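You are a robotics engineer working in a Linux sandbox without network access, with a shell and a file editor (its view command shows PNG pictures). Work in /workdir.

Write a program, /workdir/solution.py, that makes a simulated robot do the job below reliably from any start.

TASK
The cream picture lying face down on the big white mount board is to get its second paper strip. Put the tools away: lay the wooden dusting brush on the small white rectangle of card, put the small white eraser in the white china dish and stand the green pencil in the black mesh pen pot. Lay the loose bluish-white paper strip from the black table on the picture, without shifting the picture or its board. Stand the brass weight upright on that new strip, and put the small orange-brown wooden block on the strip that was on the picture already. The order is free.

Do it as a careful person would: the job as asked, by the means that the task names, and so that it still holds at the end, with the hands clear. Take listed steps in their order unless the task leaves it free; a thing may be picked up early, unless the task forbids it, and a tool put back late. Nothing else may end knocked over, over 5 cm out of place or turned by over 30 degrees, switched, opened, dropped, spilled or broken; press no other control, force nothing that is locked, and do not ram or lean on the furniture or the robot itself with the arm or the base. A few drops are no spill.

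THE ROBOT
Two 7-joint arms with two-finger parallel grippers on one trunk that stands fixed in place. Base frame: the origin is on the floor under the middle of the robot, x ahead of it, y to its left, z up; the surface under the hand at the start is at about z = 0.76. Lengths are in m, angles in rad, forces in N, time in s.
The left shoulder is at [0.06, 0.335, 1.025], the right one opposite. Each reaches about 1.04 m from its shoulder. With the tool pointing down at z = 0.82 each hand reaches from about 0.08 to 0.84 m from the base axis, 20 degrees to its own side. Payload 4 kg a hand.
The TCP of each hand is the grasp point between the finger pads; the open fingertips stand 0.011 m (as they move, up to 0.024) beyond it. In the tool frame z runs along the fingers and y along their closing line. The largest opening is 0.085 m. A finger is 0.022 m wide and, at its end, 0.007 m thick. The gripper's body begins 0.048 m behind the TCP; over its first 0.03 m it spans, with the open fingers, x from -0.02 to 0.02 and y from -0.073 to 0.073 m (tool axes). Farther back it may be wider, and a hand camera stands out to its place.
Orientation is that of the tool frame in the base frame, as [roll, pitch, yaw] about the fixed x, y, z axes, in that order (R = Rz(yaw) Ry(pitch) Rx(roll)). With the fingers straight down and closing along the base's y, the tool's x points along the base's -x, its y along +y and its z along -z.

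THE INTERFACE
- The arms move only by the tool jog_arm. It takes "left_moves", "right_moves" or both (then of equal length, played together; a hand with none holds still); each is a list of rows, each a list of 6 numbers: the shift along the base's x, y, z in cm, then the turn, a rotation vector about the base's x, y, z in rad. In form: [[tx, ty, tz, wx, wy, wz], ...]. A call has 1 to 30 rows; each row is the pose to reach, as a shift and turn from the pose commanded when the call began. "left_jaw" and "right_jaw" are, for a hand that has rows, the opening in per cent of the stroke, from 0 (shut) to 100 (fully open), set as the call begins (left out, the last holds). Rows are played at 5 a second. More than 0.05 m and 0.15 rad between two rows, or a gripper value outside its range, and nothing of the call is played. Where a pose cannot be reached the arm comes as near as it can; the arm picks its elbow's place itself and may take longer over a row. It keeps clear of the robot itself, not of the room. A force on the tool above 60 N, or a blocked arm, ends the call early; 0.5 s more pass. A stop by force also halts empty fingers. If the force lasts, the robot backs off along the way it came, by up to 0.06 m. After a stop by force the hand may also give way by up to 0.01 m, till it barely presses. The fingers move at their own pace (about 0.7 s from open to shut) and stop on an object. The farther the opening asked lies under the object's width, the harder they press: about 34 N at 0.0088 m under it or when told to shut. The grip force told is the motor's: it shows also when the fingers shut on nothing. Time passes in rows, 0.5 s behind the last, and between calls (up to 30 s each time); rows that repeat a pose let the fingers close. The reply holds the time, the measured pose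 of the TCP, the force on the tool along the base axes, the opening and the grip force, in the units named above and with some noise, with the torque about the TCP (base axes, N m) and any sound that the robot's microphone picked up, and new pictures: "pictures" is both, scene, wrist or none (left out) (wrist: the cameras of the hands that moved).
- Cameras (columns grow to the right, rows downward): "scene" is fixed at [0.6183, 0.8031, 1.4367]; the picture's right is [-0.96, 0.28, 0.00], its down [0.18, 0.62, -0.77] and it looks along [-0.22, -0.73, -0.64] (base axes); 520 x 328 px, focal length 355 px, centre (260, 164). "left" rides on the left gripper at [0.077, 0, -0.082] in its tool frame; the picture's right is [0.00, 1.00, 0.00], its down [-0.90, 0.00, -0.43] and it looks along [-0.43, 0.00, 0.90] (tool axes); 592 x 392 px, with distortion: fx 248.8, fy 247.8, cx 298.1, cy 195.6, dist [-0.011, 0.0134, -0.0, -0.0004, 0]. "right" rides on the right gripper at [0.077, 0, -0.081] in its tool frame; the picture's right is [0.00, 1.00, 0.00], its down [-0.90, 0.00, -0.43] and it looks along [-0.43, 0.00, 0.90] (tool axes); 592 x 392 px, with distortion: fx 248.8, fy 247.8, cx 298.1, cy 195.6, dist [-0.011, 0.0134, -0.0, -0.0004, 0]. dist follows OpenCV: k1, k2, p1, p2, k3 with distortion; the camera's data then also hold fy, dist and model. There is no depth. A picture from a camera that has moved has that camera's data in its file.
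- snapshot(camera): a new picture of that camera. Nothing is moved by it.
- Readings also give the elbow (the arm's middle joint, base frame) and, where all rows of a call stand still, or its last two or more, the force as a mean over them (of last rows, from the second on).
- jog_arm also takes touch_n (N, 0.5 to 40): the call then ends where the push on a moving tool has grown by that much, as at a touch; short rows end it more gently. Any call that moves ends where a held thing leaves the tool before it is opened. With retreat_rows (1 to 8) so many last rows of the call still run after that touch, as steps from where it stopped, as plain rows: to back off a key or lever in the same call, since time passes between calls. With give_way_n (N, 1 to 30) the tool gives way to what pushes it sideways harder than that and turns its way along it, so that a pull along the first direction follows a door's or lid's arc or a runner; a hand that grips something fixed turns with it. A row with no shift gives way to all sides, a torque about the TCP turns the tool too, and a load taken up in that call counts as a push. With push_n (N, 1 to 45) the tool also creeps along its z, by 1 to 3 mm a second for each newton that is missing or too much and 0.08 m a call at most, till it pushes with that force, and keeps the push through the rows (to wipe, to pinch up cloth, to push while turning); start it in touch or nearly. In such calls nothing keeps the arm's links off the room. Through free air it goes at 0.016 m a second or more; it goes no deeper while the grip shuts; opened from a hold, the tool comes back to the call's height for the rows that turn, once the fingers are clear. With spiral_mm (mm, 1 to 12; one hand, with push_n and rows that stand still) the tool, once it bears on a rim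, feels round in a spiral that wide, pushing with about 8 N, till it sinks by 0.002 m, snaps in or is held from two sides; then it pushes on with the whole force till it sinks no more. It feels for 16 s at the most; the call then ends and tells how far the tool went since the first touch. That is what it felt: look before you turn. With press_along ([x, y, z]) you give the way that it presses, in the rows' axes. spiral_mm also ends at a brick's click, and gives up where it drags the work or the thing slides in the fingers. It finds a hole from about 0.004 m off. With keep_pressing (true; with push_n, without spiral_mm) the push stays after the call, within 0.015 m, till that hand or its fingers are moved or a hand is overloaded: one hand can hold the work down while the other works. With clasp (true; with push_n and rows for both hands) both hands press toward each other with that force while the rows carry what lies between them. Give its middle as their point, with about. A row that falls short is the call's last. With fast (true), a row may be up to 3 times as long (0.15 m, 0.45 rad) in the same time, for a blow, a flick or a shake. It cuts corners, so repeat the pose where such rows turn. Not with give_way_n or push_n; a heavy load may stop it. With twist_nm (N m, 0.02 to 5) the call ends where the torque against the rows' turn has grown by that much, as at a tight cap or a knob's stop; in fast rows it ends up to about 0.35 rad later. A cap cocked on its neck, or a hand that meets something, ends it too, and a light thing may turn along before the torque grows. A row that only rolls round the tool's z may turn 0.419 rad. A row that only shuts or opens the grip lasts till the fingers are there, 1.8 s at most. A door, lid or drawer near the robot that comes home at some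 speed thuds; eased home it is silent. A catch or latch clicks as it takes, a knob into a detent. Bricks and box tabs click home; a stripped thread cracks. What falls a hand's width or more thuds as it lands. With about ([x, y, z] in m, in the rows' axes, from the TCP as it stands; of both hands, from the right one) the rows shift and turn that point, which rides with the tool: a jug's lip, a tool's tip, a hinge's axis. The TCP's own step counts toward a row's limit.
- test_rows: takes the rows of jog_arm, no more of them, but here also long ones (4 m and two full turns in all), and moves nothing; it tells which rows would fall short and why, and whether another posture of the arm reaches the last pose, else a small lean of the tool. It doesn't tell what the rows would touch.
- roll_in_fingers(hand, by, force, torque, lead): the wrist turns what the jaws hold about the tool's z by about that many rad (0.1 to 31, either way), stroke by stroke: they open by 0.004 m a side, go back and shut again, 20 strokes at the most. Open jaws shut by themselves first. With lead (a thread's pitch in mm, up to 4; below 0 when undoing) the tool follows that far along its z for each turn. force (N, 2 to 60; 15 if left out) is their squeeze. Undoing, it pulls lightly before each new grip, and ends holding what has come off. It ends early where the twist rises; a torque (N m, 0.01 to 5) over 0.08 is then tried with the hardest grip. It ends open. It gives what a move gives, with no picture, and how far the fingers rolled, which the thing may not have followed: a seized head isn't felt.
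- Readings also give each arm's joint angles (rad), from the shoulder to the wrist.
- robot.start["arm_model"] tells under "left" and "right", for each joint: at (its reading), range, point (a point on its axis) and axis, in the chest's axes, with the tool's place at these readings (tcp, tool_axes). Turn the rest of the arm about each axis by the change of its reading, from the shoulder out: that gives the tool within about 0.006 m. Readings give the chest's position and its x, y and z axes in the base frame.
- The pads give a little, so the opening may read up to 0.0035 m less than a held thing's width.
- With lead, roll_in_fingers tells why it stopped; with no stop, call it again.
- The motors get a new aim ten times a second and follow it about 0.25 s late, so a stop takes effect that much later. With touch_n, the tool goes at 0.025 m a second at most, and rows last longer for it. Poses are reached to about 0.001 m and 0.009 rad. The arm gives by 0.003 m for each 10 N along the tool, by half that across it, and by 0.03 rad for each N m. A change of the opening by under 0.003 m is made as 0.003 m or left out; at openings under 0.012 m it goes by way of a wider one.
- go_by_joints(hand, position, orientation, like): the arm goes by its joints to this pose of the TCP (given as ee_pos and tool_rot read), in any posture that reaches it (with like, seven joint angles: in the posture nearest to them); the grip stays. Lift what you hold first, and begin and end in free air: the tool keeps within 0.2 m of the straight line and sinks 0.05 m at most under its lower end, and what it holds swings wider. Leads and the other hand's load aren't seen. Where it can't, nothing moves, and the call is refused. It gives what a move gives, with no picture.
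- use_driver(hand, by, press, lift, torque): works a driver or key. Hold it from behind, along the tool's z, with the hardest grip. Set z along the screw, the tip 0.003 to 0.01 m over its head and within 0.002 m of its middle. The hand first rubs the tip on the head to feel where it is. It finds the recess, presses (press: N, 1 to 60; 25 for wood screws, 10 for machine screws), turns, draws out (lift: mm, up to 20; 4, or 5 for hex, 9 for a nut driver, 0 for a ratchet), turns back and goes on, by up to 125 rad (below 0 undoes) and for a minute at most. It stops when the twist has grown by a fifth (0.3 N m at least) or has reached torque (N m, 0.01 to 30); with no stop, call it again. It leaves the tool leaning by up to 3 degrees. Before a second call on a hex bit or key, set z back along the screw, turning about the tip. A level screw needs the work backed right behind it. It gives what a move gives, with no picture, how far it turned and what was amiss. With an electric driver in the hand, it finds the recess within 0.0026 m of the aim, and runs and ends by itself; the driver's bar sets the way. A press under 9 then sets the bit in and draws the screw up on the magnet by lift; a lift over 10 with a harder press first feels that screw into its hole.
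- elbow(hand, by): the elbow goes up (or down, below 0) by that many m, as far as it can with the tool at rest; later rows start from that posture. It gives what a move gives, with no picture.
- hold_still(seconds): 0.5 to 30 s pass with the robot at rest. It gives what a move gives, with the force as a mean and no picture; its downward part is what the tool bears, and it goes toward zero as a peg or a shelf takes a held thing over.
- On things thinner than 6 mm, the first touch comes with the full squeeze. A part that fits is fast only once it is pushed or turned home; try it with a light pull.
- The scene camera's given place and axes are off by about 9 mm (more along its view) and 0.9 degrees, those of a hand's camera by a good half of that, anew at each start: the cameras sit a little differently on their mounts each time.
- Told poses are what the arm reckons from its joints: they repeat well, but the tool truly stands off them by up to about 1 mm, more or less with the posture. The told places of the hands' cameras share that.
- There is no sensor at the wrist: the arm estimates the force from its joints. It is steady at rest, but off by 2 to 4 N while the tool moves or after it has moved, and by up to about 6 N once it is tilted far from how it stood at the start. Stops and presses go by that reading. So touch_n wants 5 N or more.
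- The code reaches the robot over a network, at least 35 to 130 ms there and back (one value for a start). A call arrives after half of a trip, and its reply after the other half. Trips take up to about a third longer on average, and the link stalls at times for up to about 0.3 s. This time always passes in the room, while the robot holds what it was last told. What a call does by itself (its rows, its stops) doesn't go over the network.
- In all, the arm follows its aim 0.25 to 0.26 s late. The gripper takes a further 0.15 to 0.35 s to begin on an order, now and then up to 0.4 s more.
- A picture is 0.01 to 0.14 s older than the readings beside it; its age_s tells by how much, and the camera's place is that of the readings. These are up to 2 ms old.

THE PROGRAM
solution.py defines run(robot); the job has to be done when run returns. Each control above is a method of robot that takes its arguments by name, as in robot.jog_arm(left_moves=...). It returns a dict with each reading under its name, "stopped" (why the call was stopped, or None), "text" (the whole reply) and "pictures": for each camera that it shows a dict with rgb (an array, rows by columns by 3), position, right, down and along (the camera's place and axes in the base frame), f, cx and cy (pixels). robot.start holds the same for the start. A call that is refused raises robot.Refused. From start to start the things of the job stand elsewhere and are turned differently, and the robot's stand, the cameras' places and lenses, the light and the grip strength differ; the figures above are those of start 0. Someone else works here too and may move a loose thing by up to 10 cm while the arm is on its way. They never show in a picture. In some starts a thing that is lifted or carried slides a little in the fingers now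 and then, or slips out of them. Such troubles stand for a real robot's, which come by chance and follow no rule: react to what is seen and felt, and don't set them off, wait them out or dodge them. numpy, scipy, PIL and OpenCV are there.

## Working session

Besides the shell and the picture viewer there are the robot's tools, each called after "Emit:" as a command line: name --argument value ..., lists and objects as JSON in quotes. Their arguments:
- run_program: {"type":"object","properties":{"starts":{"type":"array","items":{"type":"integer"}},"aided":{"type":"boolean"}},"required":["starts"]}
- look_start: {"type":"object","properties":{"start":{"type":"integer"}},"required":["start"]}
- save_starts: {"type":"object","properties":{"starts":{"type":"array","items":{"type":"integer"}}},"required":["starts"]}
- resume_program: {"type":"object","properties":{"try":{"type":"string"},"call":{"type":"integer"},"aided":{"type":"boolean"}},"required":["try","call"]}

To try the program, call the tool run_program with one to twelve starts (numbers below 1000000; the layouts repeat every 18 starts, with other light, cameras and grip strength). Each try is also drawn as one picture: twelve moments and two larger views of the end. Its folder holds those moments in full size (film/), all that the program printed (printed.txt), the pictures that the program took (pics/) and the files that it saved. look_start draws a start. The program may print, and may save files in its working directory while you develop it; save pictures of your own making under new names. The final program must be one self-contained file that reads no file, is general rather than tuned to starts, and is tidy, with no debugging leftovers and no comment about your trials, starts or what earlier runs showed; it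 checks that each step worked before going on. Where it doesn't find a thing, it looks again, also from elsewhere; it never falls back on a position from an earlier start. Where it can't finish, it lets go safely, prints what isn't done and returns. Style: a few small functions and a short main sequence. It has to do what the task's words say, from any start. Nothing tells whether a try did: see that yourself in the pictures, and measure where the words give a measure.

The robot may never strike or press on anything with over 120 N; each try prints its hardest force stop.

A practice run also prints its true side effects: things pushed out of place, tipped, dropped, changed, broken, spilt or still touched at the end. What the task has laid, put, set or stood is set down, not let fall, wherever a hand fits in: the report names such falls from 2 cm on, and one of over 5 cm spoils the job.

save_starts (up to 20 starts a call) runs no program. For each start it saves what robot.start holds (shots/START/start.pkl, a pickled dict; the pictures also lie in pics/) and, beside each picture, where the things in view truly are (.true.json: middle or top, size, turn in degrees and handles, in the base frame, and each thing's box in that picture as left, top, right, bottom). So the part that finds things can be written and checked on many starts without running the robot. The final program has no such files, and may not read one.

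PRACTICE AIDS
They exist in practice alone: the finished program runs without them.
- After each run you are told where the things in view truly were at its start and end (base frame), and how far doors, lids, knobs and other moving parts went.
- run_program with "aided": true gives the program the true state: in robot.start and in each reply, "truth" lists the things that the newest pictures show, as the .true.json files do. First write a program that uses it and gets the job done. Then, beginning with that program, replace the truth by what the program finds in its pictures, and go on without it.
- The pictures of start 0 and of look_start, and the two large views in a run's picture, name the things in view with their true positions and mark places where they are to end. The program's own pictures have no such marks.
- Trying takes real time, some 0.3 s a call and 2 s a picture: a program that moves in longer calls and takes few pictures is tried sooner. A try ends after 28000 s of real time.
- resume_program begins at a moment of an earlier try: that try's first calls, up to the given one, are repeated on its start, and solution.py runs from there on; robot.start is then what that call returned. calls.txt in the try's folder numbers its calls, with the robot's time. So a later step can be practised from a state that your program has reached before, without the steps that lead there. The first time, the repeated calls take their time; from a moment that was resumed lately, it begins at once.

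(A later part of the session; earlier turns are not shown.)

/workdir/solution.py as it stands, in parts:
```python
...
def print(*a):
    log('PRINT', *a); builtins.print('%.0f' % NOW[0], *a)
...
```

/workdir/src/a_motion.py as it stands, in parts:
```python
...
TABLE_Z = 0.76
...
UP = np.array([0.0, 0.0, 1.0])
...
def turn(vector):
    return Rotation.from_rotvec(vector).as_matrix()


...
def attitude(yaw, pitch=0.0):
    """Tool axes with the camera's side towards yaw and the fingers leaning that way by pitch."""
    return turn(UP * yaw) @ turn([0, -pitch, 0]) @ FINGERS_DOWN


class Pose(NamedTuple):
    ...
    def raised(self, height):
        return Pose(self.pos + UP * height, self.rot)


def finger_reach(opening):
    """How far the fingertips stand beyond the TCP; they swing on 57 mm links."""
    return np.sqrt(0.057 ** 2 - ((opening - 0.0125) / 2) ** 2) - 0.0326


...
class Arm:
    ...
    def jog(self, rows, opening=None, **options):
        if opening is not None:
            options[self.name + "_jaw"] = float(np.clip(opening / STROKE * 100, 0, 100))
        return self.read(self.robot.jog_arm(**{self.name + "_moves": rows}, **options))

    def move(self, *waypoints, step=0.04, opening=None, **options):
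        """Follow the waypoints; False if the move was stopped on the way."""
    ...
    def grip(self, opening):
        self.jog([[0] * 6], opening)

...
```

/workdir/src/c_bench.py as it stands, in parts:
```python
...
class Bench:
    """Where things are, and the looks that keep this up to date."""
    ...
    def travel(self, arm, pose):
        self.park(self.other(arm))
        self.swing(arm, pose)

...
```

```bash
cd /workdir && sed -n '116,120p' runs/010_start3/calls.txt | cut -c1-400; grep -A8 "#117" runs/010_start3/log.txt | cut -c1-220; cat runs/010_start3/printed.txt | tail; grep -B3 -A12 "PRINT" runs/010_start6/log.txt | head -50 | cut -c1-260
```

```text
116 239.3 s jog_arm
117 242.2 s jog_arm
118 247.8 s jog_arm
119 249.5 s jog_arm
120 250.9 s jog_arm
 242.2 #117 jog_arm l 11 {'touch_n': 8} [0.7445, 0.1639, 0.7863] w0.0280 F [-2, -1, 0] q [0.2, 1.2, -0.0, 0.6, -0.1, 1.3, -1.6] 
 247.8 #118 jog_arm l 1 {'left_jaw': 0.0} [0.7457, 0.1636, 0.7922] w0.0000 F [-3, 0, 6] q [0.2, 1.2, -0.0, 0.6, -0.1, 1.3, -1.6] 
 247.8 #118    truth green pencil [0.739, 0.112, 0.764] -> [0.742, 0.111, 0.764] yaw 86.0 86.0 tilt 12 None
 249.5 #119 jog_arm l 1 {'left_jaw': 32.4} [0.7457, 0.1636, 0.7919] w0.0280 F [0, 0, -1] q [0.2, 1.2, -0.0, 0.6, -0.1, 1.3, -1.6] 
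 249.5 #119    truth green pencil [0.742, 0.111, 0.764] -> [0.746, 0.111, 0.764] yaw 86.0 86.0 tilt 60 None
 249.5 #119 PRINT stand the pencil in the pot: the fingers did not close on the pencil
 250.9 #120 jog_arm l 4 {} [0.7331, 0.1659, 0.9385] w0.0280 F [0, 0, 0] q [0.2, 1.1, 0.0, 0.4, -0.1, 1.7, -1.7] 
 256.6 #121 go_by_joints l 0 {} [0.7764, 0.1339, 0.9514] w0.0280 F [-1, -1, 0] q [0.3, 0.8, -0.0, 0.9, 0.0, 1.0, -0.0] 
 258.2 #122 jog_arm l 1 {'left_jaw': 100.0} [0.7766, 0.134, 0.9517] w0.0853 F [-1, -1, 0] q [0.3, 0.8, -0.0, 0.9, 0.0, 1.0, -0.0] 
250 stand the pencil in the pot: the fingers did not close on the pencil
312 All done.
 109.1 #43 jog_arm l 1 {'left_jaw': 0.0} [0.2749, 0.2197, 0.7898] w0.0212 F [-2, -1, 1] q [0.4, 0.5, -0.0, 2.4, -0.1, 0.4, -0.3] 
 115.0 #44 jog_arm l 25 {} [0.7268, 0.3201, 0.817] w0.0000 F [-2, -1, 2] q [0.0, 1.2, -0.1, 0.5, 0.1, 1.5, 0.5] stopped in row 25 (left hand): the held thing left the tool; the commanded pose is now the
 115.0 #44    truth flat dusting brush [0.308, 0.22, 0.765] -> [0.73, 0.293, 0.766] yaw 0.0 -24.0 tilt 0 None
 115.0 #44 PRINT lay the brush on the card: the brush did not get all the way
 116.4 #45 jog_arm l 4 {} [0.7149, 0.3206, 0.9431] w0.0000 F [0, 0, 1] q [0.0, 1.1, -0.1, 0.3, 0.1, 1.8, 0.6] 
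 119.2 #46 go_by_joints l 0 {} [0.7105, 0.3036, 0.9639] w0.0000 F [-2, 1, 2] q [0.0, 0.7, -0.0, 1.1, 0.0, 1.2, 0.0] 
 121.1 #47 jog_arm l 1 {'left_jaw': 100.0} [0.7102, 0.3034, 0.9642] w0.0853 F [-1, 2, 2] q [0.0, 0.7, -0.0, 1.1, 0.0, 1.2, 0.0] 
 121.1 #48   locate card moved 0.0004 score 0.78 [0.7542, 0.3012] yaw 146 err 0.2 0.2
 122.5 #49 go_by_joints l 0 {} [0.6828, 0.3214, 0.9643] w0.0853 F [-2, 0, 3] q [0.0, 0.7, -0.0, 1.2, 0.0, 1.1, 0.0] 
 122.5 #50   locate brush moved 0.0657 score 0.80 [0.7293, 0.2925] yaw -24 err -0.7 -0.5
 124.0 #51 go_by_joints l 0 {} [0.7107, 0.3034, 0.9645] w0.0853 F [-2, 0, 2] q [0.0, 0.7, -0.0, 1.0, 0.0, 1.2, 0.0] 
 124.0 #52   locate card moved 0.0002 score 0.79 [0.7542, 0.301] yaw 146 err 0.2 -0.0
 124.0 #52   locate brush moved 0.0003 score 0.77 [0.7293, 0.2923] yaw -24 err -0.7 -0.7
 124.0 #52 PLAN brush left cost 0.26 Hold(along=-0.035, width=0.018, tips=0.0015, cost=0.0) pitch 0.00
 126.4 #53 go_by_joints l 0 {} [0.6976, 0.3068, 0.942] w0.0853 F [-2, 0, 2] q [0.0, 0.9, -0.0, 0.8, 0.0, 1.4, 0.4] 
 126.4 #54   locate brush moved 0.0004 score 0.81 [0.7293, 0.2925] yaw -24 err -0.7 -0.5
--
 312.2 #149   locate pen pot moved 0.0012 score 0.46 [0.729, 0.0316] yaw 0 err -2.0 0.6
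 312.2 #149 share 0.99999666
 316.1 #150 go_by_joints l 0 {} [0.3992, 0.5858, 1.0256] w0.0853 F [0, 0, 2] q [-0.6, 0.3, 0.0, 1.6, -0.0, 1.3, 0.1] 
 316.1 #150 PRINT All done.
```

```bash
cd /workdir && cat > src/x_pen.py <<'E'

def run(robot):
    bench = Bench(robot); arm = bench.arms[0]
    def truth():
        for cam in ('left', 'scene'):
            for t in robot.snapshot(camera=cam)['truth']:
                if t['name'] == 'green pencil': return t
    t = truth()
    frame = lambda t: Pose(np.r_[t['centre'][:2], TABLE_Z], turn(UP * np.radians(t['yaw'])))
    first = True
    for pitch in (0, -0.13, -0.26):
        out = []
        for dz in (-1.5, -0.5, 0.5, 1.0, 1.5, 2.5, 3.5):
            rot = attitude(0, pitch); tips = [0.05, 0, dz / 1000 + 0.011 * abs(np.sin(pitch)) + 0.004 * np.cos(pitch)]
            pose = frame(t) @ Pose(tips - rot[:, 2] * (finger_reach(0.0075) - 0.004), rot)
            if first: bench.travel(arm, pose); first = False
            arm.move(pose.raised(0.02), opening=0.0275)
            arm.move(pose, step=0.005, touch_n=8); z0 = arm.pos[2]
            t0 = robot.hold_still(seconds=0.5); r = arm.jog([[0] * 6], 0)
            out.append('dz%.1f reach%.1f F%.0f w%.1f rise%.1f F%.0f t%.1f' % (dz, (z0 - pose.pos[2]) * 1e3, t0['left_ft_force'][2], arm.opening * 1e3, (arm.pos[2] - z0) * 1e3, r['left_ft_force'][2], r['time'] - t0['time']))
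            if arm.opening < 0.004: out.append(r['text'][:200].replace('\n', ' '))
            arm.grip(0.0275); t = truth()
        print(pitch, *out, sep='\n  ')
E
cat src/a_motion.py src/b_vision.py src/c_bench.py src/x_pen.py > solution.py
```

```text
(no output)
```

Emit:
run_program --starts '[3]' --aided true

```text
start 3: the program ran to its end; ended at 179 s after 129 calls; force stops 0; side effects: none; picture: runs/011_start3/film.png
truly, at the start (base frame, m): flat dusting brush middle [0.408, 0.27, 0.765], turned 0.0 degrees; mount board offcut middle [0.771, 0.345, 0.761], turned 5.0 degrees; eraser middle [0.431, 0.185, 0.767], turned 133.0 degrees; white china dish middle [0.53, -0.291, 0.781], turned -1.0 degrees; green pencil middle [0.739, 0.112, 0.764], turned 86.0 degrees; pen pot middle [0.857, 0.113, 0.809], turned 160.0 degrees; paper strip middle [0.43, -0.18, 0.76], its own corners [[0.402, -0.032, 0.76], [0.412, -0.329, 0.76], [0.458, -0.328, 0.761], [0.448, -0.031, 0.761]], 100% lying open; watercolour picture middle [0.475, 0.22, 0.761], its own corners [[0.387, 0.359, 0.762], [0.398, 0.076, 0.762], [0.562, 0.082, 0.762], [0.551, 0.365, 0.762]], 100% lying open; brass paper weight middle [0.535, -0.02, 0.782], turned -54.0 degrees; pine offcut middle [0.667, 0.217, 0.767], turned -117.0 degrees; picture's paper strip middle [0.532, 0.23, 0.762], its own corners [[0.503, 0.378, 0.763], [0.515, 0.081, 0.763], [0.561, 0.083, 0.762], [0.549, 0.38, 0.762]], 100% lying open; white mount board middle [0.476, 0.218, 0.761], turned -88.0 degrees; near turn button middle [0.64, -0.283, 0.792], turned to 0.0 degrees (shut 0.0, open 90.0); third length of tape middle [0.514, 0.542, 0.775], its own corners [[0.5, 0.551, 0.761],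 [0.53, 0.54, 0.761], [0.531, 0.541, 0.79], [0.5, 0.55, 0.79]], 18% lying open; opened tape roll middle [0.521, 0.564, 0.775], turned -90.0 degrees; fourth length of tape middle [0.499, 0.568, 0.775], its own corners [[0.506, 0.584, 0.761], [0.499, 0.552, 0.761], [0.5, 0.551, 0.79], [0.507, 0.584, 0.79]], 19% lying open
truly, at the end (base frame, m): flat dusting brush middle [0.408, 0.27, 0.765], turned 0.0 degrees; mount board offcut middle [0.771, 0.345, 0.761], turned 5.0 degrees; eraser middle [0.431, 0.185, 0.767], turned 133.0 degrees; white china dish middle [0.53, -0.291, 0.781], turned -1.0 degrees; green pencil middle [0.752, 0.11, 0.764], turned 85.0 degrees; pen pot middle [0.857, 0.113, 0.809], turned 160.0 degrees; paper strip middle [0.43, -0.18, 0.76], its own corners [[0.402, -0.032, 0.76], [0.412, -0.329, 0.76], [0.458, -0.328, 0.761], [0.448, -0.031, 0.761]], 100% lying open; watercolour picture middle [0.475, 0.22, 0.761], its own corners [[0.387, 0.359, 0.762], [0.398, 0.076, 0.762], [0.562, 0.082, 0.762], [0.551, 0.365, 0.762]], 100% lying open; brass paper weight middle [0.535, -0.02, 0.782], turned -54.0 degrees; pine offcut middle [0.667, 0.217, 0.767], turned -117.0 degrees; picture's paper strip middle [0.532, 0.23, 0.762], its own corners [[0.503, 0.378, 0.763], [0.515, 0.081, 0.763], [0.561, 0.083, 0.762], [0.549, 0.38, 0.762]], 100% lying open; white mount board middle [0.476, 0.218, 0.761], turned -88.0 degrees; bone folder middle [0.425, -0.7, 0.763], turned 78.0 degrees; aluminium ruler middle [0.672, 0.483, 0.764], turned -88.0 degrees; brown backing board middle [0.7, -0.705, 0.761], turned 1.0 degrees; filler sheet middle [0.765, -0.271, 0.785], its own corners [[0.67, -0.116, 0.785], [0.67, -0.426, 0.785], [0.86, -0.426, 0.785],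 [0.86, -0.116, 0.785]], 100% lying open
truly, parts that move: near turn button turns from 0 (shut) to 90 (open) degrees: 0 at the start, 0 to 0 on the way, 0 at the end; left turn button turns from 0 (shut) to 90 (open) degrees: 0 at the start, 0 to 0 on the way, 0 at the end
h1.2 F-0 w0.0 rise3.1 F4 t5.7
  time: 63.8 left_ee_pos: [0.7448, 0.1604, 0.7911] left_tool_rot: [3.136, 0.005, 1.501] left_ft_force: [0.6, -0.4, 3.5] left_mean force: [0.2, -0.35, 3.12] left_torque: [0.16, -0.04, -0.02] left_gripper
  dz3.5 reach-0.2 F-0 w0.0 rise3.2 F3 t5.6
  time: 74.6 left_ee_pos: [0.7397, 0.162, 0.7908] left_tool_rot: [3.134, -0.003, 1.494] left_ft_force: [0.1, 0.7, 3.0] left_mean force: [0.04, 0.65, 2.48] left_torque: [0.0, -0.02, 0.07] left_gripper_wi
-0.13
  dz-1.5 reach0.9 F4 w7.5 rise0.4 F4 t1.8
  dz-0.5 reach-0.1 F1 w7.5 rise0.5 F2 t1.2
  dz0.5 reach-1.0 F1 w7.3 rise0.9 F1 t1.2
  dz1.0 reach0.4 F-0 w0.0 rise5.2 F5 t5.7
  time: 105.0 left_ee_pos: [0.7499, 0.1634, 0.7922] left_tool_rot: [3.138, 0.131, 1.483] left_ft_force: [-2.8, -0.4, 5.4] left_mean force: [-2.55, -0.49, 4.69] left_torque: [0.23, -0.34, -0.03] left_gri
  dz1.5 reach0.4 F1 w0.0 rise5.0 F4 t1.2
  time: 111.6 left_ee_pos: [0.7552, 0.1627, 0.7925] left_tool_rot: [3.135, 0.131, 1.483] left_ft_force: [0.0, -0.6, 4.0] left_mean force: [-0.34, -0.19, 2.41] left_torque: [0.16, -0.21, -0.06] left_grip
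  dz2.5 reach0.8 F-1 w0.0 rise3.6 F3 t5.6
  time: 122.4 left_ee_pos: [0.7513, 0.1627, 0.7925] left_tool_rot: [-3.141, 0.133, 1.483] left_ft_force: [-0.8, 0.2, 3.0] left_mean force: [-0.78, 0.08, 2.59] left_torque: [0.0, 0.13, 0.01] left_gripper
  dz3.5 reach1.1 F-0 w0.0 rise1.9 F2 t1.2
  time: 129.2 left_ee_pos: [0.7571, 0.162, 0.7921] left_tool_rot: [3.133, 0.131, 1.464] left_ft_force: [-1.4, -0.6, 2.3] left_mean force: [-1.05, -0.29, 1.11] left_torque: [0.27, -0.26, 0.02] left_gripp
-0.26
  dz-1.5 reach0.9 F3 w8.5 rise0.4 F3 t1.3
  dz-0.5 reach0.3 F0 w8.5 rise0.3 F0 t1.6
  dz0.5 reach1.4 F0 w8.5 rise-0.9 F1 t1.3
  dz1.0 reach0.1 F0 w8.5 rise0.1 F1 t1.3
  dz1.5 reach0.1 F-0 w0.0 rise5.1 F5 t1.2
  time: 163.4 left_ee_pos: [0.7572, 0.1645, 0.7931] left_tool_rot: [3.14, 0.262, 1.484] left_ft_force: [-3.1, -1.4, 4.8] left_mean force: [-1.78, -0.72, 2.42] left_torque: [0.39, -0.11, 0.01] left_gripp
  dz2.5 reach0.3 F-0 w0.0 rise4.4 F3 t1.4
  time: 170.0 left_ee_pos: [0.7569, 0.1643, 0.7936] left_tool_rot: [3.136, 0.263, 1.482] left_ft_force: [-2.4, -0.6, 3.2] left_mean force: [-2.05, -0.32, 1.6] left_torque: [0.16, -0.23, 0.01] left_gripp
  dz3.5 reach-0.2 F-1 w0.0 rise3.7 F4 t1.3
  time: 176.6 left_ee_pos: [0.7575, 0.1639, 0.7934] left_tool_rot: [3.138, 0.253, 1.484] left_ft_force: [-1.1, -0.3, 3.6] left_mean force: [-0.99, -0.31, 1.64] left_torque: [0.2, -0.2, -0.07] left_gripp
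```

```bash
cd /workdir && grep -v "time:" runs/011_start3/printed.txt
```

```text
0
  dz-1.5 reach0.7 F2 w8.5 rise0.7 F4 t1.6
  dz-0.5 reach-0.3 F-0 w8.5 rise0.9 F-0 t1.4
  dz0.5 reach0.3 F-0 w8.5 rise0.4 F-0 t1.5
  dz1.0 reach0.5 F1 w8.5 rise-0.4 F1 t1.2
  dz1.5 reach0.3 F-0 w0.0 rise5.5 F5 t1.4
  dz2.5 reach1.2 F-0 w0.0 rise3.1 F4 t5.7
  dz3.5 reach-0.2 F-0 w0.0 rise3.2 F3 t5.6
-0.13
  dz-1.5 reach0.9 F4 w7.5 rise0.4 F4 t1.8
  dz-0.5 reach-0.1 F1 w7.5 rise0.5 F2 t1.2
  dz0.5 reach-1.0 F1 w7.3 rise0.9 F1 t1.2
  dz1.0 reach0.4 F-0 w0.0 rise5.2 F5 t5.7
  dz1.5 reach0.4 F1 w0.0 rise5.0 F4 t1.2
  dz2.5 reach0.8 F-1 w0.0 rise3.6 F3 t5.6
  dz3.5 reach1.1 F-0 w0.0 rise1.9 F2 t1.2
-0.26
  dz-1.5 reach0.9 F3 w8.5 rise0.4 F3 t1.3
  dz-0.5 reach0.3 F0 w8.5 rise0.3 F0 t1.6
  dz0.5 reach1.4 F0 w8.5 rise-0.9 F1 t1.3
  dz1.0 reach0.1 F0 w8.5 rise0.1 F1 t1.3
  dz1.5 reach0.1 F-0 w0.0 rise5.1 F5 t1.2
  dz2.5 reach0.3 F-0 w0.0 rise4.4 F3 t1.4
  dz3.5 reach-0.2 F-1 w0.0 rise3.7 F4 t1.3
```

```bash
cd /workdir && cat > src/x_pen.py <<'E'

def run(robot):
    bench = Bench(robot); arm = bench.arms[0]
    def truth(name):
        for cam in ('left', 'scene'):
            for t in robot.snapshot(camera=cam)['truth']:
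                if t['name'] == name: return t
    frame = lambda t, f: Pose(np.r_[t['centre'][:2], TABLE_Z + f], turn(UP * np.radians(t['yaw'])))
    for name, along, width, floor, dzs in (('flat dusting brush', -0.035, 0.018, 0.002, (1.5, 0, -1, 3, 4.5)), ('eraser', 0, 0.017, 0.002, (3, 1.5, 6)), ('pine offcut', 0, 0.02, 0, (3, 1, 7))):
        t = truth(name); first = True; out = []
        for dz in dzs:
            f = frame(t, floor); rot = attitude(0 if f.rot[0, 0] > 0 else np.pi, 0)
            pose = f @ Pose([along, 0, dz / 1000 + 0.004] - rot[:, 2] * (finger_reach(width) - 0.004), rot)
            if first: bench.travel(arm, pose); first = False
            arm.move(pose.raised(0.02), opening=width + 0.02)
            arm.move(pose, step=0.005, touch_n=8); z0 = arm.pos[2]
            r = arm.jog([[0] * 6], 0); w = arm.opening; rise = arm.pos[2] - z0
            arm.move(pose.raised(0.015), step=0.01); a = truth(name)
            arm.move(*[Pose(pose.pos + [0, d, 0.015], pose.rot) for d in (0.03, -0.03, 0.03, 0)], step=0.03); b = truth(name)
            out.append('dz%.1f w%.1f rise%.1f F%.0f | z%.3f tilt%d w%.1f z%.3f tilt%d' % (dz, w * 1e3, rise * 1e3, r['left_ft_force'][2], a['centre'][2], a['tilt'], arm.opening * 1e3, b['centre'][2], b['tilt']))
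            arm.move(pose.raised(0.001), step=0.004, touch_n=6)
            arm.grip(width + 0.02); t = truth(name)
        print(name, *out, sep='\n  ')
E
cat src/a_motion.py src/b_vision.py src/c_bench.py src/x_pen.py > solution.py
```

```text
(no output)
```

Emit:
run_program --starts '[3]' --aided true

```text
start 3: the program ran to its end; ended at 155 s after 121 calls; force stops 0; side effects: none; picture: runs/012_start3/film.png
truly, at the start (base frame, m): flat dusting brush middle [0.408, 0.27, 0.765], turned 0.0 degrees; mount board offcut middle [0.771, 0.345, 0.761], turned 5.0 degrees; eraser middle [0.431, 0.185, 0.767], turned 133.0 degrees; white china dish middle [0.53, -0.291, 0.781], turned -1.0 degrees; green pencil middle [0.739, 0.112, 0.764], turned 86.0 degrees; pen pot middle [0.857, 0.113, 0.809], turned 160.0 degrees; paper strip middle [0.43, -0.18, 0.76], its own corners [[0.402, -0.032, 0.76], [0.412, -0.329, 0.76], [0.458, -0.328, 0.761], [0.448, -0.031, 0.761]], 100% lying open; watercolour picture middle [0.475, 0.22, 0.761], its own corners [[0.387, 0.359, 0.762], [0.398, 0.076, 0.762], [0.562, 0.082, 0.762], [0.551, 0.365, 0.762]], 100% lying open; brass paper weight middle [0.535, -0.02, 0.782], turned -54.0 degrees; pine offcut middle [0.667, 0.217, 0.767], turned -117.0 degrees; picture's paper strip middle [0.532, 0.23, 0.762], its own corners [[0.503, 0.378, 0.763], [0.515, 0.081, 0.763], [0.561, 0.083, 0.762], [0.549, 0.38, 0.762]], 100% lying open; white mount board middle [0.476, 0.218, 0.761], turned -88.0 degrees; near turn button middle [0.64, -0.283, 0.792], turned to 0.0 degrees (shut 0.0, open 90.0); third length of tape middle [0.514, 0.542, 0.775], its own corners [[0.5, 0.551, 0.761], [0.53, 0.54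, 0.761], [0.531, 0.541, 0.79], [0.5, 0.55, 0.79]], 18% lying open; opened tape roll middle [0.521, 0.564, 0.775], turned -90.0 degrees; fourth length of tape middle [0.499, 0.568, 0.775], its own corners [[0.506, 0.584, 0.761], [0.499, 0.552, 0.761], [0.5, 0.551, 0.79], [0.507, 0.584, 0.79]], 19% lying open
truly, at the end (base frame, m): flat dusting brush middle [0.409, 0.269, 0.765], turned 0.0 degrees; mount board offcut middle [0.771, 0.345, 0.761], turned 5.0 degrees; eraser middle [0.429, 0.184, 0.767], turned 132.0 degrees; white china dish middle [0.53, -0.291, 0.781], turned -1.0 degrees; green pencil middle [0.739, 0.112, 0.764], turned 86.0 degrees; pen pot middle [0.857, 0.113, 0.809], turned 160.0 degrees; paper strip middle [0.43, -0.18, 0.76], its own corners [[0.402, -0.032, 0.76], [0.412, -0.329, 0.76], [0.458, -0.328, 0.761], [0.448, -0.031, 0.761]], 100% lying open; watercolour picture middle [0.475, 0.22, 0.761], its own corners [[0.387, 0.359, 0.762], [0.398, 0.076, 0.762], [0.562, 0.082, 0.762], [0.551, 0.365, 0.762]], 100% lying open; brass paper weight middle [0.535, -0.02, 0.782], turned -54.0 degrees; pine offcut middle [0.665, 0.217, 0.767], turned -117.0 degrees; picture's paper strip middle [0.532, 0.23, 0.762], its own corners [[0.503, 0.378, 0.763], [0.514, 0.081, 0.763], [0.561, 0.083, 0.762], [0.549, 0.379, 0.762]], 100% lying open; white mount board middle [0.476, 0.218, 0.761], turned -88.0 degrees; aluminium ruler middle [0.672, 0.483, 0.764], turned -88.0 degrees; bone folder middle [0.425, -0.7, 0.763], turned 78.0 degrees; opened tape roll middle [0.521, 0.564, 0.775], turned -90.0 degrees; brown backing board middle [0.7, -0.705, 0.761], turned 1.0 degrees
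truly, parts that move: near turn button turns from 0 (shut) to 90 (open) degrees: 0 at the start, 0 to 0 on the way, 0 at the end; left turn button turns from 0 (shut) to 90 (open) degrees: 0 at the start, 0 to 0 on the way, 0 at the end
flat dusting brush
  dz1.5 w21.3 rise0.2 F0 | z0.780 tilt1 w21.3 z0.779 tilt1
  dz0.0 w20.8 rise0.3 F1 | z0.781 tilt1 w20.8 z0.781 tilt0
  dz-1.0 w21.3 rise0.5 F1 | z0.779 tilt1 w21.3 z0.780 tilt1
  dz3.0 w20.8 rise0.1 F0 | z0.781 tilt1 w20.8 z0.780 tilt0
  dz4.5 w0.0 rise1.8 F4 | z0.765 tilt1 w0.0 z0.765 tilt1
eraser
  dz3.0 w16.0 rise0.0 F2 | z0.781 tilt1 w16.0 z0.781 tilt1
  dz1.5 w16.0 rise0.1 F-0 | z0.783 tilt0 w16.0 z0.782 tilt1
  dz6.0 w16.0 rise0.0 F1 | z0.781 tilt1 w16.0 z0.781 tilt1
pine offcut
  dz3.0 w20.0 rise0.8 F-0 | z0.782 tilt1 w20.0 z0.781 tilt1
  dz1.0 w20.0 rise0.6 F-0 | z0.782 tilt1 w20.0 z0.782 tilt1
  dz7.0 w20.0 rise-0.2 F0 | z0.782 tilt0 w20.0 z0.782 tilt1
```

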